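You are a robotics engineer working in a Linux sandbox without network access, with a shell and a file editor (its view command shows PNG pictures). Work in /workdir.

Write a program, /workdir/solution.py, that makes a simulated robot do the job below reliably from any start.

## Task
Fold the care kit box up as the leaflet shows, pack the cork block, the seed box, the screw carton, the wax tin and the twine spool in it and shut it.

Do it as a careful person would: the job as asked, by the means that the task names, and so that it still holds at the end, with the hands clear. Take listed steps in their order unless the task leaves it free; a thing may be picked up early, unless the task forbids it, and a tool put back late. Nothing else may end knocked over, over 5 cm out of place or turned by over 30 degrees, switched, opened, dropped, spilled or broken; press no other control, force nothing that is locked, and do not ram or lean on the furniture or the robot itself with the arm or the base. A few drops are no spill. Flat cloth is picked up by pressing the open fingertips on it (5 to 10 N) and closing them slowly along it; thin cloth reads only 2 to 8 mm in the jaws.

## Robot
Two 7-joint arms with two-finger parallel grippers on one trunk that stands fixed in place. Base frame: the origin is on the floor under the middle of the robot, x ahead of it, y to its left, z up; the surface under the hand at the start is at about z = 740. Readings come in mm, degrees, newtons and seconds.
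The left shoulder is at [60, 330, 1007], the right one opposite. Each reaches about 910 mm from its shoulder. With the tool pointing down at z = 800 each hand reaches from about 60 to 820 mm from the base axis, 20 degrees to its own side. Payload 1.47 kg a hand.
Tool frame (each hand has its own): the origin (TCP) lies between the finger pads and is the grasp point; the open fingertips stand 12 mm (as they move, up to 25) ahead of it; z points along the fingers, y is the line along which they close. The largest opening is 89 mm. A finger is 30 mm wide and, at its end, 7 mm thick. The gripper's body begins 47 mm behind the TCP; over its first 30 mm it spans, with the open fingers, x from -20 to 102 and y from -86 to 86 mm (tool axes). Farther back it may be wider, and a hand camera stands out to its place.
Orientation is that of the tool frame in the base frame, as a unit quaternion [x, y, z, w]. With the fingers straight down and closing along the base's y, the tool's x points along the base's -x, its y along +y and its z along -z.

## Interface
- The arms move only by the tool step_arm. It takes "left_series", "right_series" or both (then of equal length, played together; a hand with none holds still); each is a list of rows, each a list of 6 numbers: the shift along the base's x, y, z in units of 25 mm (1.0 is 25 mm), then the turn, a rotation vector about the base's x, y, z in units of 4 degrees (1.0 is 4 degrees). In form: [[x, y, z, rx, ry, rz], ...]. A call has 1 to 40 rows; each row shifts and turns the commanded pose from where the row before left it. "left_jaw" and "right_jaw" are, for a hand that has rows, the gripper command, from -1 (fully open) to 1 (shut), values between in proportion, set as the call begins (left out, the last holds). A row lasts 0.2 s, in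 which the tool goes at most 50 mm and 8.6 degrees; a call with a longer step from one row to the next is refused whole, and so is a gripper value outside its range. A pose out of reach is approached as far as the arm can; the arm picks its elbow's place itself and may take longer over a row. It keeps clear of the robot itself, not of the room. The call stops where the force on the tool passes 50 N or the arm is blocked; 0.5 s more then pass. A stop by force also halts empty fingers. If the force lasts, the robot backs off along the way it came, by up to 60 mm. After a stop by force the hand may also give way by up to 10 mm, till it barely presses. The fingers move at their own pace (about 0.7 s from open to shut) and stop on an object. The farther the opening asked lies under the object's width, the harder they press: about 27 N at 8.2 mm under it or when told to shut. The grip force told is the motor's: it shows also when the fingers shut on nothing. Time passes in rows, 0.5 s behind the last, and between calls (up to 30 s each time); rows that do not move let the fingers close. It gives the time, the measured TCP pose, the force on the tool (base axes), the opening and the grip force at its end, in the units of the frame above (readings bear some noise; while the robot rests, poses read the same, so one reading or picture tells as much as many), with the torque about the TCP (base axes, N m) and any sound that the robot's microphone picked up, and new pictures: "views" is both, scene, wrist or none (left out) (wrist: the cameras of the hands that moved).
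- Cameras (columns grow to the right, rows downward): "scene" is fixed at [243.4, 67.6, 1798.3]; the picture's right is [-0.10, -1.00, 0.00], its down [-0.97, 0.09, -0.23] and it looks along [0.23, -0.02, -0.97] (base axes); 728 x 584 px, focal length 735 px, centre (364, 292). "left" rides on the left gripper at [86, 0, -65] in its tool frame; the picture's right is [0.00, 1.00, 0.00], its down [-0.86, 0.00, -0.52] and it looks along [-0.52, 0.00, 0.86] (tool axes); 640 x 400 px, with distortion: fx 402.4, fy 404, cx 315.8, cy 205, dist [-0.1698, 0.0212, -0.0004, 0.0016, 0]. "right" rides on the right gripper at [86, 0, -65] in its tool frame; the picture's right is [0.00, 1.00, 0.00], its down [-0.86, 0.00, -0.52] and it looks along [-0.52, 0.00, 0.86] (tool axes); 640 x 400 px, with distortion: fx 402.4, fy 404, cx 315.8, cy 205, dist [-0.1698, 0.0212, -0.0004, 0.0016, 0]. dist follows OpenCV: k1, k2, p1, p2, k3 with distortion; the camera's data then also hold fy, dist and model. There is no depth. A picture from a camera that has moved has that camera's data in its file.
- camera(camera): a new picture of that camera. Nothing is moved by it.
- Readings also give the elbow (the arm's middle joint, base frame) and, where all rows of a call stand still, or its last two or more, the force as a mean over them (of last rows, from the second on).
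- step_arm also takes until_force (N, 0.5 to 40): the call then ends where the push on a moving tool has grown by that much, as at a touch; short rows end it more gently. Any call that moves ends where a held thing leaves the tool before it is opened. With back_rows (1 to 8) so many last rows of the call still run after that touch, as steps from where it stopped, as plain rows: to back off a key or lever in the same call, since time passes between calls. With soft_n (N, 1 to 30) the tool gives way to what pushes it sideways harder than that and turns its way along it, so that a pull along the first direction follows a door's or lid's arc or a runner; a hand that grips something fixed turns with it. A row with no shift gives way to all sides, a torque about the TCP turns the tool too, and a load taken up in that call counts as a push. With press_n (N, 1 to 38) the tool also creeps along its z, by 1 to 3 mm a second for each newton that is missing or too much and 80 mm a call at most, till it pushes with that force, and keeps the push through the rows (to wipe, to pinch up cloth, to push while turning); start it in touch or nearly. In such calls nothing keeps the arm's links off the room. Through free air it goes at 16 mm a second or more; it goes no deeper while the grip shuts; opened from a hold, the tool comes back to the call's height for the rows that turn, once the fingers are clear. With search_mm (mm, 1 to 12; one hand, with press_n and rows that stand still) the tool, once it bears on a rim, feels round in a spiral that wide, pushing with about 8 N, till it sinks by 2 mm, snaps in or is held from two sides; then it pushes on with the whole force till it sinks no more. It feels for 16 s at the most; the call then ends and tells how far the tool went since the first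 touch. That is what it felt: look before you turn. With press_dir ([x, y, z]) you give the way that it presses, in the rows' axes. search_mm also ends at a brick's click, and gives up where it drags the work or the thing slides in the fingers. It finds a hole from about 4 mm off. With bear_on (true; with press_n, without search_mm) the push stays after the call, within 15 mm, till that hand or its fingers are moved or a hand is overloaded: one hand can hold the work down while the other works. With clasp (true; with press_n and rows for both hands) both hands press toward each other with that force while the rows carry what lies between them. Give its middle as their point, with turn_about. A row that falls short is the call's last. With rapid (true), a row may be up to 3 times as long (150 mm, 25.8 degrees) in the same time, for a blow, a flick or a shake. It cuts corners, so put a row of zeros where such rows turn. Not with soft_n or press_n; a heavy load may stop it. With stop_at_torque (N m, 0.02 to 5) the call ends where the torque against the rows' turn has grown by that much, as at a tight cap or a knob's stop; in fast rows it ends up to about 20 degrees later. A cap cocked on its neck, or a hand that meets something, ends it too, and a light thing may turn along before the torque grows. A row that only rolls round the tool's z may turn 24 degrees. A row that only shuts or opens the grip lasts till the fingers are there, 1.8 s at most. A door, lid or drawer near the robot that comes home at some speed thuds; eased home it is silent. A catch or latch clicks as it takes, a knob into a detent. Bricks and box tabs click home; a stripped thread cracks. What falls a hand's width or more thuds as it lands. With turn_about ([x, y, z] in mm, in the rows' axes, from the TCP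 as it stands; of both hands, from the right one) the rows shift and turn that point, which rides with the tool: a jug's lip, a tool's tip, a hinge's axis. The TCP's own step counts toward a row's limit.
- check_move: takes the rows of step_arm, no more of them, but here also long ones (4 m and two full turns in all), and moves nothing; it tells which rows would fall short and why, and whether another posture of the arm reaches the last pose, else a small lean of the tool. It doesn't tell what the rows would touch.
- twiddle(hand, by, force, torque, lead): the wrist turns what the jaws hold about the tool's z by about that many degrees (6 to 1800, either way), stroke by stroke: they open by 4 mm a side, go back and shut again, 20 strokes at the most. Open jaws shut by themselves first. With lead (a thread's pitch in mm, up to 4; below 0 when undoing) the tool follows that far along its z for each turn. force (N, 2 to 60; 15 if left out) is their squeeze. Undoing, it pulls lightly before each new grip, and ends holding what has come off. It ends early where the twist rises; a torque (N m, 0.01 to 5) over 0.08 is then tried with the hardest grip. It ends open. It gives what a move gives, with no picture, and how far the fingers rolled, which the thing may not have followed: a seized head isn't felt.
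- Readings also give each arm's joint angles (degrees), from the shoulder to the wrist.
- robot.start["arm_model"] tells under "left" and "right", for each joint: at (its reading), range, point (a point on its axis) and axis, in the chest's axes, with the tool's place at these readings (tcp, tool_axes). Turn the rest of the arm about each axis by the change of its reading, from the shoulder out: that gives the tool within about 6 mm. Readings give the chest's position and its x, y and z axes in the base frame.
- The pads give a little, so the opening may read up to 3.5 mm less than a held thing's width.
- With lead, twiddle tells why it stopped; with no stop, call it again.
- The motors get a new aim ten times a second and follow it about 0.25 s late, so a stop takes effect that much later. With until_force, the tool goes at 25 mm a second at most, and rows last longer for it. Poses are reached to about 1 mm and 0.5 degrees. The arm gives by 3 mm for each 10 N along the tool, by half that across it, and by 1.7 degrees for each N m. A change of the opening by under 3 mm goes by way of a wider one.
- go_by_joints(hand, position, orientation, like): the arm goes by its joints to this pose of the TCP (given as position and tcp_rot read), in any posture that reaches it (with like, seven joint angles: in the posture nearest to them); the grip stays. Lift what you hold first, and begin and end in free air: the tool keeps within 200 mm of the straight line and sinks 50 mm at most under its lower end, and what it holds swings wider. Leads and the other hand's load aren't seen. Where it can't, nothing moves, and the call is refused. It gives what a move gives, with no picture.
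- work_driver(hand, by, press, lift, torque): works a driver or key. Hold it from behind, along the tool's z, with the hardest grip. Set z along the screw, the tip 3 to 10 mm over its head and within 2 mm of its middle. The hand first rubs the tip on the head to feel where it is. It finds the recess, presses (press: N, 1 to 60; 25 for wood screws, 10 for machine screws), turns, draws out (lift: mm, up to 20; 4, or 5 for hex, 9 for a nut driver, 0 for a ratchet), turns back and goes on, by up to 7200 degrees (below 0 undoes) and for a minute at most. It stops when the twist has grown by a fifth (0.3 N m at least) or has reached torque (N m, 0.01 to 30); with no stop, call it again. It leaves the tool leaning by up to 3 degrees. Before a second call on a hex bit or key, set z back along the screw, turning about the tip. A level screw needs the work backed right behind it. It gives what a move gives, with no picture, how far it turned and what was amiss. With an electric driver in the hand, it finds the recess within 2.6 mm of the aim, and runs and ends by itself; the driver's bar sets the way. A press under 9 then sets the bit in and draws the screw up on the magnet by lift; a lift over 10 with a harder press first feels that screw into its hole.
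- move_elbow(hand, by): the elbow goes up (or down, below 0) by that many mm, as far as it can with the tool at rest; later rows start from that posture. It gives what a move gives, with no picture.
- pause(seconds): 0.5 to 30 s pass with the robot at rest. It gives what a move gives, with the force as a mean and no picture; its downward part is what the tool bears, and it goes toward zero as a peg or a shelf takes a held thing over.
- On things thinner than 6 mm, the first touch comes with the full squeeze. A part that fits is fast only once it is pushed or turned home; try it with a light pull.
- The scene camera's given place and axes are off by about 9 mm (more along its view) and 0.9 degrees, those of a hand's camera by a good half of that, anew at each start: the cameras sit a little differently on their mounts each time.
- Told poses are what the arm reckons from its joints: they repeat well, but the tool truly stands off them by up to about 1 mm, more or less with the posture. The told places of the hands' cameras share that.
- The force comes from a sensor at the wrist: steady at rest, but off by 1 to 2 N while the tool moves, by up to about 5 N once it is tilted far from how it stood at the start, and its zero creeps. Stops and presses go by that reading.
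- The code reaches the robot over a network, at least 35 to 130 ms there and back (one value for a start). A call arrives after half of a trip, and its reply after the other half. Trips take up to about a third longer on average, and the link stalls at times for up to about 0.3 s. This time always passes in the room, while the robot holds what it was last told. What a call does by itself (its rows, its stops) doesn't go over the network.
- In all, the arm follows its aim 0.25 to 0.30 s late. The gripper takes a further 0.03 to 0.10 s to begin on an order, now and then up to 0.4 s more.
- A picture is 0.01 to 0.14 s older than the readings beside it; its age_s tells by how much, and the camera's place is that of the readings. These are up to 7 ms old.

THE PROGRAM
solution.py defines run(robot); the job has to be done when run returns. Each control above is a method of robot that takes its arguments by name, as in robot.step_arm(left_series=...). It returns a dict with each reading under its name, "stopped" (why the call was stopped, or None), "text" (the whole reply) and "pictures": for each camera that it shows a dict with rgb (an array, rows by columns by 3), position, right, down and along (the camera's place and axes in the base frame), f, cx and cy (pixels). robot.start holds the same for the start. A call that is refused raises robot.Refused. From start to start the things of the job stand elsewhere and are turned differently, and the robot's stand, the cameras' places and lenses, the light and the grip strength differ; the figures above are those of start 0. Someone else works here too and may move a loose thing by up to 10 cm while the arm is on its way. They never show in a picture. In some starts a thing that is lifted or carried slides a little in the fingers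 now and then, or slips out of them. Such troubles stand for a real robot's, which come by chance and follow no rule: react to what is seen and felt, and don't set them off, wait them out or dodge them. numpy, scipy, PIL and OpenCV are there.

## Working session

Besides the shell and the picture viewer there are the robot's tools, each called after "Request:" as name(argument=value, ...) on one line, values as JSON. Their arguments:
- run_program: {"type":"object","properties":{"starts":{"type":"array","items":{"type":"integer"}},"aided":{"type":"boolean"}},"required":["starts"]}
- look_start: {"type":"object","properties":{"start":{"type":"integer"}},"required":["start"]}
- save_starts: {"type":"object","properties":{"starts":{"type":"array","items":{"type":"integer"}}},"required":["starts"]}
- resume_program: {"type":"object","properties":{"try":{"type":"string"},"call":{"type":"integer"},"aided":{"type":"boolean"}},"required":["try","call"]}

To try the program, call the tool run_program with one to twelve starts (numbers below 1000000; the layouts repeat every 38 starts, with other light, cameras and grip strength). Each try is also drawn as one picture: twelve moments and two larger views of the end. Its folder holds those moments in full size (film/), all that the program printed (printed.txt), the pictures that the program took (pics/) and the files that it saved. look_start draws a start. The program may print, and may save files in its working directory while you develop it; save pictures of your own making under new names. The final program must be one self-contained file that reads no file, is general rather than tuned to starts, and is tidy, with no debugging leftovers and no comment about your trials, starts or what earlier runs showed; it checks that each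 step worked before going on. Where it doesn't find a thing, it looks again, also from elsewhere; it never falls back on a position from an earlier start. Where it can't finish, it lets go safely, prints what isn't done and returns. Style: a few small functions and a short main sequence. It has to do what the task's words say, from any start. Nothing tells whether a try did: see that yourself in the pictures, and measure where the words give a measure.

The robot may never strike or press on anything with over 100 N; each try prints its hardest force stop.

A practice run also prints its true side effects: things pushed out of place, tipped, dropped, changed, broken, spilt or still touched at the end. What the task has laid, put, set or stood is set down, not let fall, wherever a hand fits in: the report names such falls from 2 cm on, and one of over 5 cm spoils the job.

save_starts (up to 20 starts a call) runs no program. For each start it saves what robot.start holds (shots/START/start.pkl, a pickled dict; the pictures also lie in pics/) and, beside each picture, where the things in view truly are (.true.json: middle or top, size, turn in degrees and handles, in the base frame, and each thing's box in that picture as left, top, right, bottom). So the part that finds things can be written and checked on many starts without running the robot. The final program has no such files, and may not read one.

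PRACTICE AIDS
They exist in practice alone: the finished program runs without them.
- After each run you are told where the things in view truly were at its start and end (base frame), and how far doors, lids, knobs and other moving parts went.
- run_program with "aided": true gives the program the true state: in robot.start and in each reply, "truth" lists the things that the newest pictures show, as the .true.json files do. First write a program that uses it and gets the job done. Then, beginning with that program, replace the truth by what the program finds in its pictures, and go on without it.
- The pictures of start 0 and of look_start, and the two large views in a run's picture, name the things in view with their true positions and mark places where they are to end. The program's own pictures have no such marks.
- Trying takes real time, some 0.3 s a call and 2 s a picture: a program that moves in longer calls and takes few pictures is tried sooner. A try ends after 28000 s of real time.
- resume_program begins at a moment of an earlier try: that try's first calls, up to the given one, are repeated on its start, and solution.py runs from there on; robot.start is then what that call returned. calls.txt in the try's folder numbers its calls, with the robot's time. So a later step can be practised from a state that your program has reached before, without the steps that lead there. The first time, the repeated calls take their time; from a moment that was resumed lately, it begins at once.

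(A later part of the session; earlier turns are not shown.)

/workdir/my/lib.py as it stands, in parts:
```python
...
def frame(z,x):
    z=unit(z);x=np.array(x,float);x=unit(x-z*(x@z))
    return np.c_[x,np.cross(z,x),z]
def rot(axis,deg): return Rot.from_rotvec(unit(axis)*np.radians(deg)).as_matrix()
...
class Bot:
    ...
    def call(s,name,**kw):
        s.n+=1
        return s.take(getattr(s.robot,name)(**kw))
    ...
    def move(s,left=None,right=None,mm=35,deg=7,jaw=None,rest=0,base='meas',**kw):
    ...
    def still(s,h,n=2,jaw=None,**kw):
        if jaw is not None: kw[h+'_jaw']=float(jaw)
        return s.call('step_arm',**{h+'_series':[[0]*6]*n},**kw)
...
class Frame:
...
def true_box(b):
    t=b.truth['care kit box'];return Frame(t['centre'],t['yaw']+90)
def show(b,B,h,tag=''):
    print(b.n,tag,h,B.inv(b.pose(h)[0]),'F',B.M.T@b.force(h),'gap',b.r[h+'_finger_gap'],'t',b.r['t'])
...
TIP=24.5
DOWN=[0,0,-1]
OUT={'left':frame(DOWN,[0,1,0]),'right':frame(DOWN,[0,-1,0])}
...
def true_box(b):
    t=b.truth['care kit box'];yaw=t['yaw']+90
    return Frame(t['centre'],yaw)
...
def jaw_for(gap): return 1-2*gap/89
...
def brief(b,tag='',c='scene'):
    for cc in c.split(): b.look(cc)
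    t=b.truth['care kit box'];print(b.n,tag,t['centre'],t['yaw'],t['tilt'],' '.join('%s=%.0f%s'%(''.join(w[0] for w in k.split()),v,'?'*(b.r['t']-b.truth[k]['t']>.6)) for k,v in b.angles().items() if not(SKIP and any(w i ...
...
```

```bash
cd /workdir; echo ------; cat my/lib.py; echo ------; cat my/e1.py
```

```text
------
import numpy as np
from scipy.spatial.transform import Rotation as Rot
np.set_printoptions(precision=1,suppress=True,linewidth=200)
def unit(v):
    v=np.array(v,float);return v/np.linalg.norm(v)
def frame(z,x):
    z=unit(z);x=np.array(x,float);x=unit(x-z*(x@z))
    return np.c_[x,np.cross(z,x),z]
def rot(axis,deg): return Rot.from_rotvec(unit(axis)*np.radians(deg)).as_matrix()
def rotvec(M): return np.degrees(Rot.from_matrix(M).as_rotvec())
class Kin:
    def __init__(s,m,chest=(0,0,1007)):
        s.at=np.array(m['at']);s.rng=np.array(m['range']);s.pt=np.array(m['point'])+chest
        s.ax=np.array([unit(a) for a in m['axis']]);s.tcp=np.array(m['tcp'])+chest
        s.R=Rot.from_matrix(np.array(m['tool_axes']).T).as_matrix()
    def fk(s,q):
        Ms=Rot.from_rotvec(s.ax*np.radians(q-s.at)[:,None]).as_matrix()
        R=np.eye(3);t=np.zeros(3);P=np.zeros((7,3));A=np.zeros((7,3))
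        for i in range(7):
            P[i]=R@s.pt[i]+t;A[i]=R@s.ax[i]
            t=t+R@(s.pt[i]-Ms[i]@s.pt[i]);R=R@Ms[i]
        return R@s.tcp+t,R@s.R,P,A
    def ik(s,p,R,q,it=60,margin=3,pull=0.1):
        q=np.array(q,float)
        for k in range(it):
            p0,R0,P,A=s.fk(q)
            e=np.r_[p-p0,200*np.radians(rotvec(R@R0.T))]
            if np.linalg.norm(e)<.3 and k>3: break
            J=np.vstack([np.cross(A,p0-P).T,200*A.T])
            Ji=J.T@np.linalg.inv(J@J.T+100*np.eye(6))
            d=np.degrees(Ji@e)
            if k<it-10:
                n=np.zeros(7);n[2]=-q[2]*pull;d+=(np.eye(7)-Ji@J)@n
            d*=min(1,15/max(abs(d).max(),1e-9))
            q=np.clip(q+d,s.rng[:,0]+margin,s.rng[:,1]-margin)
        return q,np.linalg.norm(e)
    def solve(s,p,R):
        best=None
        for j7 in (0,-130,130):
            az=np.degrees(np.arctan2(p[1]-s.pt[0][1],p[0]-s.pt[0][0]))*s.ax[0][2]
            q,e=s.ik(p,R,[az,30,0,90,0,60,j7])
            if best is None or e<best[1]-.5: best=(q,e)
            if e<1: break
        return best
class Bot:
    def __init__(s,robot):
        s.robot=robot;s.r=robot.start;s.n=0
        s.cmd={h:s.pose(h) for h in ('left','right')}
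        if 'arm_model' in robot.start: s.kin={h:Kin(robot.start['arm_model'][h]) for h in ('left','right')}
        s.truth={};s.take(s.r)
    def pose(s,h): return np.array(s.r[h+'_position']),Rot.from_quat(s.r[h+'_tcp_rot']).as_matrix()
    def force(s,h): return np.array(s.r.get(h+'_mean force',s.r[h+'_contact_force']))
    def take(s,r):
        if 'left_position' in r: s.r=r
        t=r.get('truth')
        if t:
            for x in (t['things'] if isinstance(t,dict) else t): s.truth[x['name'].replace('care kit box ','')]=dict(x,t=r.get('t'))
        for l in r['text'].split('\n'):
            if any(w in l for w in ('reach','sound','short','click','thud','stopp','heard')): print('   !',l[:260])
        return r
    def call(s,name,**kw):
        s.n+=1
        return s.take(getattr(s.robot,name)(**kw))
    def joints(s,h,p,R,like=None):
        if like is None:
            like,e=s.kin[h].solve(np.array(p,float),R);print('like',like,e)
        s.call('go_by_joints',hand=h,position=[float(x) for x in p],orientation=Rot.from_matrix(R).as_quat().tolist(),like=[float(x) for x in like])
        s.cmd[h]=s.pose(h)
    def move(s,left=None,right=None,mm=35,deg=7,jaw=None,rest=0,base='meas',**kw):
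        paths={h:([w] if isinstance(w,tuple) else w) for h,w in (('left',left),('right',right)) if w is not None}
        cur={h:(s.pose(h) if base=='meas' else s.cmd[h]) for h in paths};rows={h:[] for h in paths}
        for k in range(max(map(len,paths.values()))):
            d={}
            for h,w in paths.items():
                p,R=w[min(k,len(w)-1)];p=np.array(p,float);d[h]=(p-cur[h][0],rotvec(R@cur[h][1].T));cur[h]=(p,R)
            n=max(1,int(np.ceil(max(max(np.linalg.norm(a)/mm,np.linalg.norm(b)/deg) for a,b in d.values()))))
            for h,(a,b) in d.items(): rows[h]+=[np.r_[a/25/n,b/4/n].tolist()]*n
        for h in rows: rows[h]+=[[0]*6]*rest
        N=len(next(iter(rows.values())))
        for i in range(0,N,40):
            a={h+'_series':rows[h][i:i+40] for h in rows}
            if jaw is not None and i==0:
                for h in rows:
                    j=jaw.get(h) if isinstance(jaw,dict) else jaw
                    if j is not None: a[h+'_jaw']=float(j)
            k2=dict(kw)
            if i+40<N: k2.pop('views',None)
            s.call('step_arm',**a,**k2)
            if s.r['stopped'] and 'left the tool' in s.r['stopped']:
                return s.move(**{h:cur[h] for h in rows},mm=mm,deg=deg,rest=rest,**kw)
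            if s.r['stopped']: print('   stopped:',s.r['stopped']);break
        for h in rows: s.cmd[h]=s.pose(h) if s.r['stopped'] else cur[h]
        return s.r
    def still(s,h,n=2,jaw=None,**kw):
        if jaw is not None: kw[h+'_jaw']=float(jaw)
        return s.call('step_arm',**{h+'_series':[[0]*6]*n},**kw)
    def look(s,c='scene'): return s.call('camera',camera=c)
    def angles(s):
        return {k:v['now'] for k,v in s.truth.items() if 'now' in v and abs(v['now'])>.4}
class Frame:
    def __init__(s,o,yaw): s.o=np.array([o[0],o[1],740.]);s.yaw=yaw;s.M=rot([0,0,1],yaw)
    def __call__(s,p,R): return (s.o+s.M@np.array(p,float),s.M@R)
    def inv(s,p): return s.M.T@(np.array(p)-s.o)
def true_box(b):
    t=b.truth['care kit box'];return Frame(t['centre'],t['yaw']+90)
def show(b,B,h,tag=''):
    print(b.n,tag,h,B.inv(b.pose(h)[0]),'F',B.M.T@b.force(h),'gap',b.r[h+'_finger_gap'],'t',b.r['t'])
def state(b,tag='',c='scene'):
    b.look(c);t=b.truth['care kit box'];print(b.n,tag,'BOX',t['centre'],t['yaw'],t['tilt'],b.angles())
TIP=24.5
DOWN=[0,0,-1]
OUT={'left':frame(DOWN,[0,1,0]),'right':frame(DOWN,[0,-1,0])}
def nudge(b,h,d,n=1,rest=2,**kw):
    d=np.array(d,float)
    return b.call('step_arm',**{h+'_series':[np.r_[d/25/n,0,0,0].tolist()]*n+[[0]*6]*rest},**kw)
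def true_box(b):
    t=b.truth['care kit box'];yaw=t['yaw']+90
    return Frame(t['centre'],yaw)
SH={'left':np.array([60,330,0.]),'right':np.array([60,-330,0.])}
def hold(b,B,h,u,v,R=None,n=35,bias=(0,0),w0=90):
    R=OUT[h] if R is None else R
    b.move(**{h:[B([u,v,w0],R),B([u,v,33],R)]},jaw=1)
    d=unit((SH[h]-b.pose(h)[0])*[1,1,0])*.33+B.M@[bias[0],bias[1],0]+DOWN
    b.still(h,9,press_n=n,bear_on=True,press_dir=unit(d).tolist());show(b,B,h,'hold')
def arc_rows(D,L,a0,a1,n):
    A=np.radians(np.linspace(a0,a1,n+1))
    return [np.r_[(D*L*(np.cos(a0)-np.cos(a1))+[0,0,L*(np.sin(a1)-np.sin(a0))])/25,0,0,0].tolist() for a0,a1 in zip(A[:-1],A[1:])]
def lift(b,B,h,edge,d,L,R,N,top=45,end=75,z=TIP-1,half=15,n=9):
    d=np.array([d[0],d[1],0.]);p=np.array([edge[0],edge[1],0.])-d*(half+4)
    b.move(**{h:[B(p+[0,0,90],R),B(p+[0,0,z+6],R)]},jaw=1)
    b.move(**{h:B(p+[0,0,z],R)},mm=3,rest=1);show(b,B,h,'low')
    D=B.M@d
    b.call('step_arm',**{h+'_series':[[0]*6]*7+arc_rows(D,L,0,top,n)},press_n=N,press_dir=D.tolist());show(b,B,h,'lifted')
    if end>top:
        b.call('step_arm',**{h+'_series':arc_rows(D,L,top+3,end,5)});show(b,B,h,'lifted2')
def side(b,B,h):
    s=1 if h=='left' else -1;R=OUT[h]
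    lift(b,B,h,(0,s*145),(0,-s),43.5,R,15)
    def P(th,w):
        a=np.radians(th)
        r=43.5 if th<=90 else (w-1.35)/np.sin(a)
        return B([0,s*(101.5+r*np.cos(a)+1.35*np.sin(a)+15),TIP+w],R)
    b.move(**{h:[B([0,s*150,72],R),B([0,s*164,60],R),B([0,s*164,TIP+4],R)]},mm=20);state(b)
    b.move(**{h:[P(25,4),P(40,13),P(60,24),P(90,29),P(112,28),P(135,25.5)]},mm=8,rest=25);show(b,B,h,'over')
    b.move(**{h:[P(100,28),P(50,28)]},mm=20)
def ear(b,B,h,f,top=152,w=11,wait=15):
    s=1 if h=='left' else -1;R=OUT[h]
    def P(ph,r=38,off=0):
        a=np.radians(ph);d=np.array([f*np.cos(a),-s*np.sin(a)]);n=np.array([f*np.sin(a),s*np.cos(a)])
        c=np.array([f*70.8,s*103])+d*r+n*(1.35+off)+[n[0]/max(abs(n[0]),.5)*9,n[1]/max(abs(n[1]),.5)*15]
        return [c[0],c[1],TIP+w]
    p=P(0,off=18)
    b.move(**{h:[B([p[0],p[1],60],R),B(p,R)]},mm=25)
    b.move(**{h:[B(P(a),R) for a in np.linspace(0,top,11)]},mm=12,rest=wait);show(b,B,h,'ear')
    p=P(top,off=6)
    b.move(**{h:[B(p,R),B([p[0],p[1],90],R)]},mm=25)
def ztip(gap): return 25-13*((gap-12)/77)**2
def jaw_for(gap): return 1-2*gap/89
def strad(B,h,tip,alpha,gap,v):
    "pose with the inner (+u) finger's pad tip at tip=(u,w), leaning by alpha"
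    a=np.radians(alpha);z=np.array([np.sin(a),0,-np.cos(a)]);y=np.array([np.cos(a),0,np.sin(a)])
    R=frame(z,OUT[h][:,0])
    return B(np.array([tip[0],v,tip[1]])-z*ztip(gap)-y*gap/2,R)
def brief(b,tag='',c='scene'):
    for cc in c.split(): b.look(cc)
    t=b.truth['care kit box'];print(b.n,tag,t['centre'],t['yaw'],t['tilt'],' '.join('%s=%.0f%s'%(''.join(w[0] for w in k.split()),v,'?'*(b.r['t']-b.truth[k]['t']>.6)) for k,v in b.angles().items() if not(SKIP and any(w in k for w in SKIP))))
def outer(B,h,tip,alpha,gap,v):
    a=np.radians(alpha);z=np.array([np.sin(a),0,-np.cos(a)]);y=np.array([np.cos(a),0,np.sin(a)])
    return B(np.array([tip[0],v,tip[1]])-z*ztip(gap)+y*gap/2,frame(z,OUT[h][:,0]))
def press_arc(b,B,h,d,L,a0,a1,n,N,wait=6):
    D=B.M@[d[0],d[1],0]
    b.call('step_arm',**{h+'_series':[[0]*6]*wait+arc_rows(D,L,a0,a1,n)},press_n=N,press_dir=D.tolist());show(b,B,h,'lifted')
def side(b,B,h,top=150):
    s=1 if h=='left' else -1;R=OUT[h]
    lift(b,B,h,(0,s*145),(0,-s),43.5,R,15)
    def P(th,w):
        a=np.radians(th)
        r=43.5 if th<=90 else (w-1.35)/np.sin(a)
        return B([0,s*(101.5+r*np.cos(a)+1.35*np.sin(a)+15),TIP+w],R)
    def Q(th,r=36):
        a=np.radians(th)
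        return B([0,s*(101.5+r*np.cos(a)+1.35*np.sin(a)+15),TIP+1.35+r*np.sin(a)-1.35*np.cos(a)-1],R)
    b.move(**{h:[B([0,s*150,72],R),B([0,s*164,60],R),B([0,s*164,TIP+4],R)]},mm=20)
    b.move(**{h:[P(25,4),P(40,13),P(60,24),P(90,29),P(112,28),Q(135),Q(top)]},mm=9,rest=25);show(b,B,h,'over');brief(b,'',h)
    b.move(**{h:[Q(135),P(100,28),P(50,28)]},mm=20)
def ear(b,B,h,f,top=152,w=11,wait=12):
    s=1 if h=='left' else -1;R=OUT[h]
    def P(ph,r=38,off=0):
        a=np.radians(ph);d=np.array([f*np.cos(a),-s*np.sin(a)]);n=np.array([f*np.sin(a),s*np.cos(a)])
        c=np.array([f*70.8,s*103])+d*r+n*(1.35+off)+[n[0]/max(abs(n[0]),.5)*9,n[1]/max(abs(n[1]),.5)*15]
        return [c[0],c[1],TIP+w]
    p=P(-5,off=18)
    b.move(**{h:[B([p[0],p[1],60],R),B(p,R)]},mm=25)
    b.move(**{h:[B(P(a),R) for a in np.linspace(0,top,11)]},mm=12,rest=wait);brief(b,'ear',h)
    p=P(78,off=3)
    b.move(**{h:[B(P(a),R) for a in np.linspace(top-18,95,3)]+[B(p,R),B([p[0],p[1],90],R)]},mm=25);brief(b,'ear off',h)
def fold(b,B,h,hinge,out,L,R,N,top,wait=25):
    o=np.array([out[0],out[1],0.]);c=np.array([hinge[0],hinge[1],0.])
    lift(b,B,h,c+o*L,-o,L,R,N);brief(b,'lifted',h)
    def P(th,r,dw=0):
        a=np.radians(th)
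        return B(c+o*(r*np.cos(a)+1.35*np.sin(a)+15)+[0,0,TIP+1.35+r*np.sin(a)-1.35*np.cos(a)+dw],R)
    W=lambda d,w:B(c+o*(d+15)+[0,0,TIP+w],R)
    b.move(**{h:[W(L*.8,L+4),W(L+4,L-8),W(L+4,4)]},mm=20)
    b.move(**{h:[P(25,L,-14),P(40,L,-14),P(60,L,-14)]+[P(a,L*.75,-1) for a in np.linspace(90,top,5)]},mm=9,rest=wait);show(b,B,h,'over');brief(b,'',h)
    b.move(**{h:[P(a,L*.75,2) for a in np.linspace(top,95,4)[1:]]+[P(60,L,-8),W(L*.6,70)]},mm=20);brief(b,'rest',h)
SKIP=()
def uw(a): a=np.radians(a);return np.array([np.cos(a),0,np.sin(a)])
def lidpt(bw,l,s,d=0): return np.array([74,0,1.35])+43.3*uw(bw)+s*uw(bw+l)+d*uw(bw+l+90)
------
SKIP=('side','front','top','inner')
def run(robot):
    b=Bot(robot);brief(b);B=true_box(b);R=OUT['right'];L=OUT['left'];F=frame(DOWN,[1,0,0])
    b.move(left=[B([-69,70,110],L),B([-69,70,45],L)],jaw=jaw_for(35));b.still('left',4,jaw=1)
    P=lambda u,w:B([u+15,-40,w+TIP],F)
    b.move(right=[P(255,130),P(252,50)],jaw=1)
    A=lambda a,r=176,dw=-18:P(74+r*np.cos(np.radians(a)),r*np.sin(np.radians(a))+dw)
    b.move(right=[A(a) for a in (22,30,40,50)],mm=10);show(b,B,'right');brief(b)
    for u,w in ((150,125),(110,140),(70,142),(30,135)):
        b.move(right=P(u,w),mm=12);show(b,B,'right');brief(b,'','scene right')
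    b.call('pause',seconds=4)
    b.move(right=[P(110,145),P(200,130)],mm=25);brief(b,'','scene right')
    b.still('left',4,jaw=jaw_for(35));b.move(left=[B([-69,70,110],L),B([-69,220,130],L)])
    V=frame([.25,-.8,-.5],[0,0,1]);b.move(left=B([-20,230,80],V));brief(b,'','scene left')
    for u,w in ((110,135),(50,135),(10,115),(-20,90),(-35,70),(-45,58),(-50,47)):
        b.move(right=P(u,w),mm=12);show(b,B,'right');brief(b,'','scene left')
    b.call('pause',seconds=8);brief(b,'','scene left')
    b.move(right=[P(-50,120),P(150,120)],mm=12);brief(b,'','scene left')
```

```bash
cd /workdir; sed -i "s/dict(x,t=r.get('t'))/dict(x,t=r.get('t') or s.r['t'])/" my/lib.py; cat my/lib.py my/e1.py > solution.py; ls runs
```

```text
003_start1
004_start6
005_start5
006_start5
007_start5
008_start5
009_start6
010_start4
011_start4
012_start4
013_start4
014_start4
015_start4
016_start4
017_start4
018_start4
019_start4
020_start4
021_start4
022_start4
023_start4
024_start4
025_start4
026_start4
027_start4
028_start4
029_start4
030_start4
031_start4
032_start4
```

Request:
resume_program(try="runs/031_start4", call=210, aided=true)

```text
start 4: the program ran to its end; ended at 413 s after 54 calls; force stops 0; side effects: kit on the floor; picture: runs/033_start4/film.png
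truly, at the start (base frame, mm): care kit box middle [501.0, -241.0, 741.0], turned -85.0 degrees; cork block middle [542.0, 221.0, 763.0], turned -90.0 degrees; care kit box inside top [503.0, -241.0, 743.0], turned -85.0 degrees; seed box middle [634.0, 265.0, 762.0], turned -89.0 degrees; screw carton middle [628.0, 170.0, 765.0], turned -98.0 degrees; wax tin middle [454.0, 273.0, 763.0], turned -93.0 degrees; twine spool middle [450.0, 178.0, 767.0], turned -93.0 degrees; goods board middle [540.0, 222.0, 746.0], turned -93.0 degrees; care kit box left front ear middle [392.0, -128.0, 741.0], turned to -0.0 degrees (shut 90.0, open 0.0); care kit box front wall middle [406.0, -250.0, 741.0], turned to -0.0 degrees (shut 90.0, open 0.0); care kit box left side middle [490.0, -118.0, 741.0], turned to 0.0 degrees (shut 90.0, open 0.0); care kit box wall top middle [381.0, -252.0, 741.0], turned to -0.0 degrees (shut 90.0, open 0.0); care kit box inner wall middle [357.0, -254.0, 741.0], turned to -0.0 degrees (shut 90.0, open 0.0); care kit box left back ear middle [584.0, -109.0, 741.0], turned to 0.0 degrees (shut 90.0, open 0.0); care kit box back wall middle [597.0, -232.0, 741.0], turned to -0.0 degrees (shut 90.0, open 0.0); care kit box right front ear middle [415.0, -372.0, 741.0], turned to -0.0 degrees (shut 90.0, open 0.0)
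truly, at the end (base frame, mm): care kit box middle [40.0, -490.0, 1.0], turned 73.0 degrees; cork block middle [542.0, 221.0, 763.0], turned -90.0 degrees; care kit box inside top [38.0, -490.0, 3.0], turned 73.0 degrees; seed box middle [634.0, 265.0, 762.0], turned -89.0 degrees; screw carton middle [628.0, 170.0, 765.0], turned -98.0 degrees; wax tin middle [454.0, 273.0, 763.0], turned -93.0 degrees; twine spool middle [450.0, 178.0, 767.0], turned -93.0 degrees; goods board middle [540.0, 222.0, 746.0], turned -93.0 degrees; purple t-shirt middle [515.0, -526.0, 766.0], its own corners (two of the hem, then the upper outer ends) [[427.0, -479.0, 742.0], [543.0, -597.0, 742.0], [562.0, -575.0, 756.0], [493.0, -452.0, 741.0]], the middle of its top edge [622.0, -591.0, 748.0], 20% lying open; folded purple t-shirt middle [811.0, -533.0, 771.0], turned -89.0 degrees; folded purple t-shirt middle [809.0, -541.0, 750.0], turned -91.0 degrees; care kit leaflet middle [828.0, 191.0, 873.0], turned -82.0 degrees
truly, parts that move: care kit box left front ear turns from 90 (shut) to 0 (open) degrees: -0 at the start, -0 to 90 on the way, 89.5 at the end; care kit box front wall turns from 90 (shut) to 0 (open) degrees: -0 at the start, -0 to 90.5 on the way, 89.3 at the end; care kit box left side turns from 90 (shut) to 0 (open) degrees: 0 at the start, 0 to 88.9 on the way, 88.9 at the end; care kit box wall top turns from 90 (shut) to 0 (open) degrees: -0 at the start, -0 to 83.9 on the way, 83.9 at the end; care kit box inner wall turns from 90 (shut) to 0 (open) degrees: -0 at the start, -0 to 97 on the way, 95.1 at the end; care kit box left back ear turns from 90 (shut) to 0 (open) degrees: 0 at the start, 0 to 89.2 on the way, 85.4 at the end; care kit box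 back wall turns from 90 (shut) to 0 (open) degrees: -0 at the start, -0 to 47.2 on the way, 47.1 at the end; care kit box right front ear turns from 90 (shut) to 0 (open) degrees: -0 at the start, -0 to -0 on the way, -0 at the end
1  [409.0, -172.0, 741.0] -92.0 0 lf=98 l=-1 rlw=79 llw=80 bw=22 rbe=83 lbe=83
5  right [202.2 -40.2 140.7] F [1.2 0.3 0.1] gap 0.0 t 361.9
6  [411.0, -172.0, 742.0] -92.0 0 lf=97 l=6 rlw=79 llw=80? bw=22? rbe=83? lbe=85
7  right [164.8 -39.5 149. ] F [1.  0.1 0. ] gap 0.0 t 363.4
9  [411.0, -172.0, 742.0] -92.0 0 lf=97 l=10 rlw=79 llw=80? bw=22? rbe=83? lbe=87
10  right [125.6 -40.2 165.1] F [ 1.   0.2 -0.2] gap 0.0 t 365.0
12  [411.0, -172.0, 743.0] -92.0 1 lf=97 l=9 rlw=79 llw=80? bw=22? rbe=83? lbe=88
13  right [ 85.1 -40.  166.6] F [1.6 0.4 0.4] gap 0.0 t 366.7
15  [411.0, -172.0, 743.0] -92.0 1 lf=97 l=9 rlw=79 llw=80? bw=22? rbe=83? lbe=89
16  right [ 45.  -40.3 159.9] F [3.  0.4 0.8] gap 0.0 t 368.4
18  [410.0, -172.0, 743.0] -93.0 1 lf=97 l=25 rlw=79 llw=80 bw=22? rbe=83? lbe=89?
22  [412.0, -172.0, 742.0] -92.0 0 lf=97 l=11 rlw=79 llw=80? bw=22? rbe=83? lbe=85
27  [411.0, -172.0, 741.0] -92.0 0 lf=97 l=10 rlw=79 llw=80 bw=45 rbe=85 lbe=85
28  right [125.6 -40.6 160. ] F [ 0.4 -0.1  0.3] gap 0.0 t 389.5
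30  [352.0, -152.0, 741.0] -99.0 2 lf=97 l=11 rlw=79 llw=80 bw=47 rbe=85 lbe=85
31  right [ 64.2 -38.5 159.4] F [0.3 0.  0.3] gap 0.0 t 391.5
33  [258.0, -149.0, 528.0] -92.0 60 lf=97 l=11 rlw=79 llw=80 bw=47 rbe=85 lbe=85
   ! heard: thud
34  right [ 25.2 -40.4 139.8] F [0.4 0.1 0.3] gap 0.0 t 393.2
36  [40.0, -490.0, 1.0] 73.0 0 lf=97? l=11? rlw=79? llw=80? bw=47? rbe=85? lbe=85?
37  right [ -5.2 -39.8 114.4] F [0.5 0.3 0.4] gap 0.0 t 394.8
39  [40.0, -490.0, 1.0] 73.0 0 lf=97? l=11? rlw=79? llw=80? bw=47? rbe=85? lbe=85?
40  right [-19.7 -40.6  95. ] F [0.3 0.1 0.5] gap 0.0 t 396.2
42  [40.0, -490.0, 1.0] 73.0 0 lf=97? l=11? rlw=79? llw=80? bw=47? rbe=85? lbe=85?
43  right [-29.3 -39.8  82.2] F [0.3 0.2 0.5] gap 0.0 t 397.4
45  [40.0, -490.0, 1.0] 73.0 0 lf=97? l=11? rlw=79? llw=80? bw=47? rbe=85? lbe=85?
46  right [-35.3 -39.8  71.8] F [-0.3  0.2  0.1] gap 0.0 t 398.6
48  [40.0, -490.0, 1.0] 73.0 0 lf=97? l=11? rlw=79? llw=80? bw=47? rbe=85? lbe=85?
51  [40.0, -490.0, 1.0] 73.0 0 lf=97? l=11? rlw=79? llw=80? bw=47? rbe=85? lbe=85?
54  [40.0, -490.0, 1.0] 73.0 0 lf=97? l=11? rlw=79? llw=80? bw=47? rbe=85? lbe=85?
```

View /workdir/runs/033_start4/film.png

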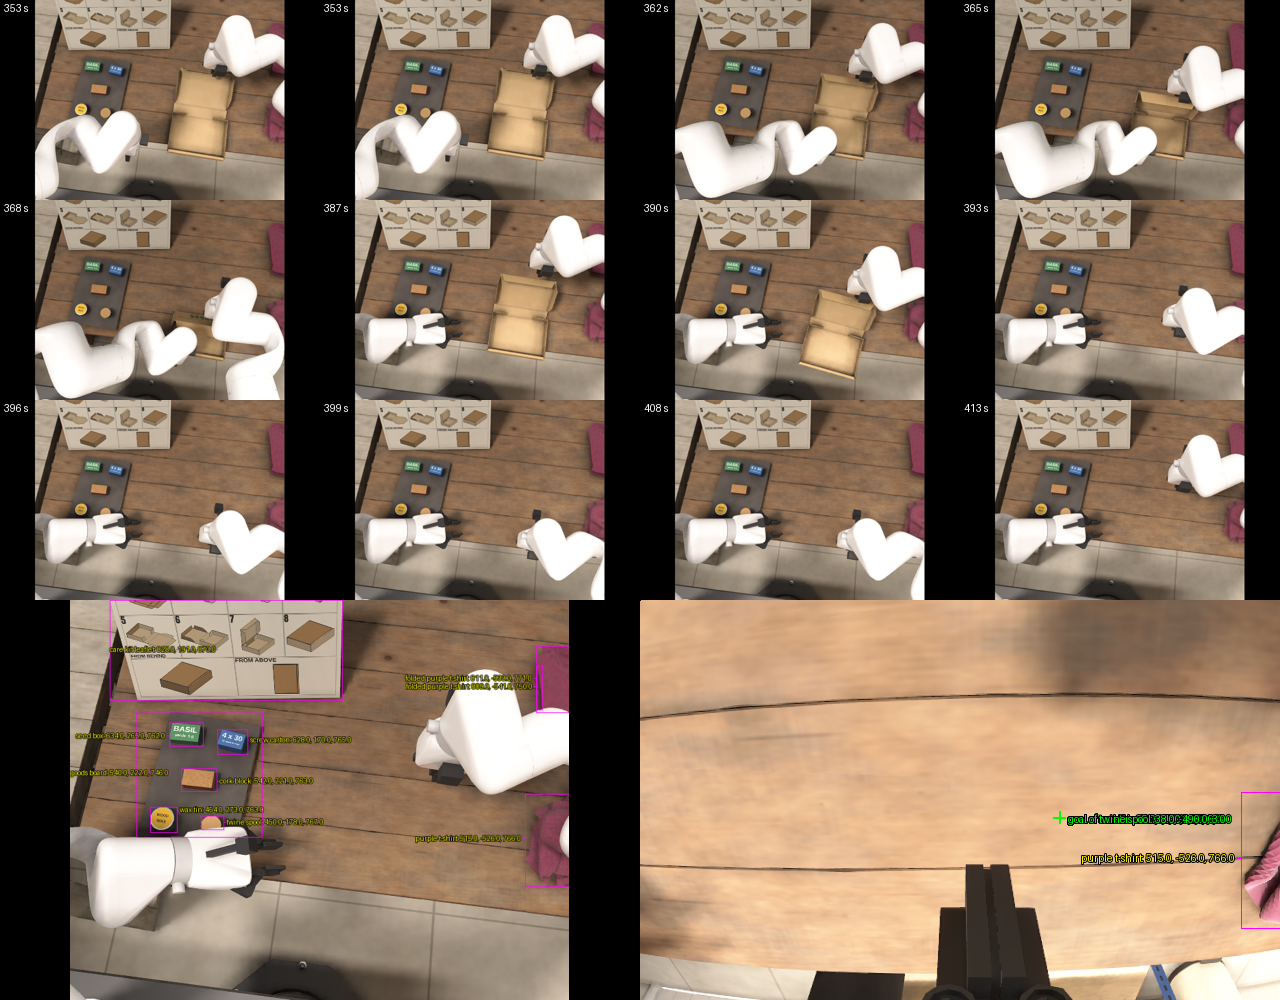

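```bash
cd /workdir; ls runs/033_start4/pics runs/033_start4/film; cat my/sheet.py; cat my/cam.py; ls start0 start0/pics; ls shots/4/pics
```

```text
runs/033_start4/film:
00_353s.png
01_353s.png
02_362s.png
03_365s.png
04_368s.png
05_387s.png
06_390s.png
07_393s.png
08_396s.png
09_399s.png
10_408s.png
11_413s.png

runs/033_start4/pics:
255_scene.json
255_scene.png
256_scene.json
256_scene.png
261_scene.json
261_scene.png
263_scene.json
263_scene.png
264_right.json
264_right.png
266_scene.json
266_scene.png
267_right.json
267_right.png
269_scene.json
269_scene.png
270_right.json
270_right.png
272_scene.json
272_scene.png
273_right.json
273_right.png
276_scene.json
276_scene.png
277_right.json
277_right.png
281_scene.json
281_scene.png
282_left.json
282_left.png
284_scene.json
284_scene.png
285_left.json
285_left.png
287_scene.json
287_scene.png
288_left.json
288_left.png
290_scene.json
290_scene.png
291_left.json
291_left.png
293_scene.json
293_scene.png
294_left.json
294_left.png
296_scene.json
296_scene.png
297_left.json
297_left.png
299_scene.json
299_scene.png
300_left.json
300_left.png
302_scene.json
302_scene.png
303_left.json
303_left.png
305_scene.json
305_scene.png
306_left.json
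306_left.png
308_scene.json
308_scene.png
309_left.json
309_left.png
import sys,cv2,numpy as np
def sheet(files,out,cols=3,scale=1.0,labels=None):
    ims=[cv2.imread(f) if isinstance(f,str) else f for f in files]
    ims=[cv2.resize(i,None,fx=scale,fy=scale,interpolation=cv2.INTER_AREA if scale<1 else cv2.INTER_CUBIC) for i in ims]
    h=max(i.shape[0] for i in ims);w=max(i.shape[1] for i in ims)
    rows=(len(ims)+cols-1)//cols
    S=np.zeros((rows*h,cols*w,3),np.uint8)
    for k,i in enumerate(ims):
        S[k//cols*h:k//cols*h+i.shape[0],k%cols*w:k%cols*w+i.shape[1]]=i
        l=labels[k] if labels else (files[k][-28:] if isinstance(files[k],str) else str(k))
        cv2.putText(S,l,(k%cols*w+4,k//cols*h+14),0,0.45,(0,255,255),1)
    cv2.imwrite(out,S)
if __name__=='__main__':
    sheet(sys.argv[4:],sys.argv[1],int(sys.argv[2]),float(sys.argv[3]))
import json,cv2,numpy as np
def load(f):
    c=json.load(open(f[:-4]+'.json')); c={k:(np.array(v) if isinstance(v,list) else v) for k,v in c.items()}
    c['rgb']=cv2.imread(f)[:,:,::-1].copy(); return c
def project(c,P):
    d=np.asarray(P,float)-c['position']
    z=d@c['along'];x=d@c['right']/z;y=d@c['down']/z
    if 'dist' in c:
        k1,k2,p1,p2,k3=c['dist'];r=np.minimum(x*x+y*y,1.6);s=1+k1*r+k2*r*r+k3*r**3
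        x,y=x*s+2*p1*x*y+p2*(r+2*x*x),y*s+p1*(r+2*y*y)+2*p2*x*y
    return np.stack([c['cx']+c['f']*x,c['cy']+c.get('fy',c['f'])*y],-1)
def ortho(c,o,yaw,xr,yr,z,s):
    a=np.radians(yaw);U=np.array([np.cos(a),np.sin(a),0]);V=np.array([-np.sin(a),np.cos(a),0])
    u=np.arange(xr[1],xr[0],-1/s);v=np.arange(yr[1],yr[0],-1/s)
    P=np.array([o[0],o[1],z])+u[:,None,None]*U+v[None,:,None]*V
    q=project(c,P).astype(np.float32)
    return cv2.remap(c['rgb'],q[...,0],q[...,1],cv2.INTER_CUBIC)
def grid(im,xr,yr,s,step=10):
    im=im.copy();g=im.copy()
    for u in range(int(np.ceil(xr[0]/step))*step,int(xr[1]),step):
        y=int(round((xr[1]-u)*s));cv2.line(g,(0,y),(im.shape[1],y),(0,0,255) if u%50 else (255,0,0),1)
        if u%20==0: cv2.putText(im,str(u),(0,y+4),0,.4,(255,255,255),1);cv2.putText(g,str(u),(0,y+4),0,.4,(255,255,255),1)
    for v in range(int(np.ceil(yr[0]/step))*step,int(yr[1]),step):
        x=int(round((yr[1]-v)*s));cv2.line(g,(x,0),(x,im.shape[0]),(0,0,255) if v%50 else (255,0,0),1)
        if v%20==0: cv2.putText(im,str(v),(x-10,12),0,.4,(255,255,255),1);cv2.putText(g,str(v),(x-10,12),0,.4,(255,255,255),1)
    return cv2.addWeighted(im,.75,g,.25,0)
start0:
pics

start0/pics:
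000_left.json
000_left.png
000_right.json
000_right.png
000_scene.json
000_scene.png
000_left.json
000_left.png
000_left.true.json
000_right.json
000_right.png
000_right.true.json
000_scene.json
000_scene.png
000_scene.true.json
```

```bash
cd /workdir; python3 my/sheet.py /tmp/s.png 3 0.66 runs/033_start4/pics/{264,267,270,273,277}_right.png runs/033_start4/pics/282_left.png; ls runs/004_start6/pics
```

```text
000_left.json
000_left.png
000_right.json
000_right.png
000_scene.json
000_scene.png
005_left.json
005_left.png
007_left.json
007_left.png
010_left.json
010_left.png
012_left.json
012_left.png
014_left.json
014_left.png
016_left.json
016_left.png
019_left.json
019_left.png
021_left.json
021_left.png
```

View /tmp/s.png

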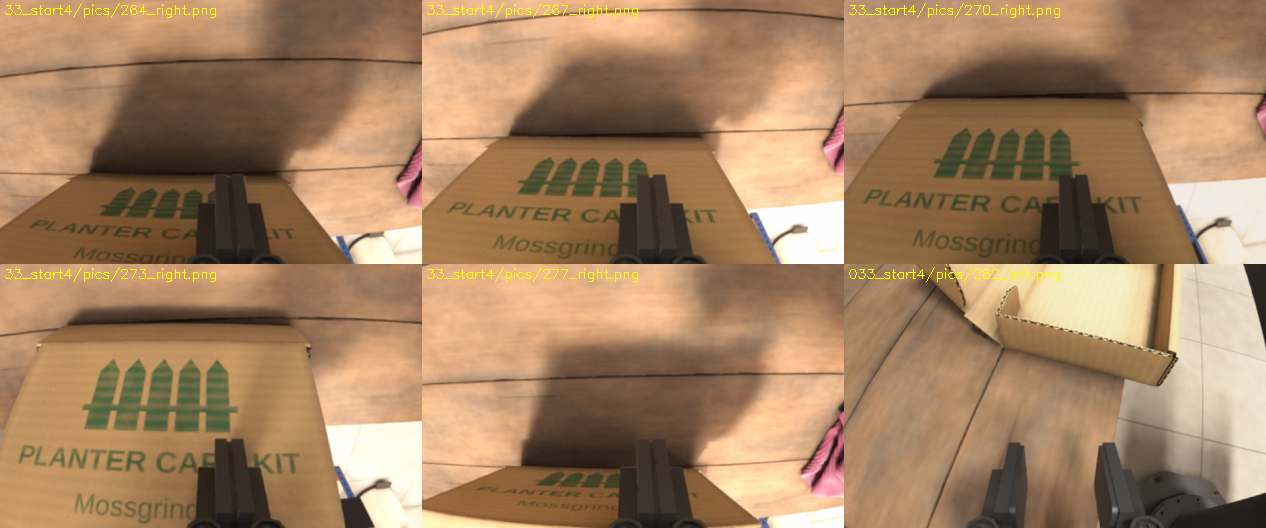

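```bash
cd /workdir; sed -n 232,240p runs/033_start4/calls.txt | cut -c1-150
cat > my/e1.py <<'E'
SKIP=('side','front','top','inner')
def run(robot):
    b=Bot(robot);brief(b);B=true_box(b);R=OUT['right'];L=OUT['left'];F=frame(DOWN,[1,0,0])
    b.move(right=B([300,-80,190],F),left=B([-69,150,130],L),jaw={'left':jaw_for(35)})
    b.move(left=[B([-69,0,110],L),B([-69,0,45],L)]);b.still('left',4,jaw=1)
    B=Frame([500,-170],0)
    b.move(left=B([-69,0,45],L),mm=12);b.still('left',4,jaw=jaw_for(35));b.move(left=B([-69,0,130],L));brief(b);B=true_box(b)
    S=rot([0,1,0],-15)@frame(DOWN,[-1,0,0])
    b.move(left=[B([-120,0,120],frame(DOWN,[-1,0,0])),B([-110,0,100],S),B([-100,0,35],S),B([-93,0,35],S)],jaw=-1);show(b,B,'left');brief(b,'','scene left')
    P=lambda u,w:B([u+15,0,w+TIP],F)
    b.move(right=[P(230,160),P(200,130)],jaw=1)
    for u,w in ((150,130),(110,130),(70,125),(40,110),(20,90),(5,70),(0,55),(-5,47),(-10,43)):
        b.move(right=P(u,w),mm=12);show(b,B,'right');brief(b,'','scene left')
    b.call('pause',seconds=8);brief(b,'','scene left')
    b.move(right=[P(-10,120),P(150,120)],mm=12);brief(b,'','scene left')
E
cat my/lib.py my/e1.py > solution.py
```

```text
232 375.6 s camera
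233 377.2 s step_arm
234 379.2 s step_arm
235 387.1 s step_arm
236 387.1 s camera
237 387.2 s camera
238 389.5 s step_arm
239 389.6 s camera
240 389.7 s camera
```

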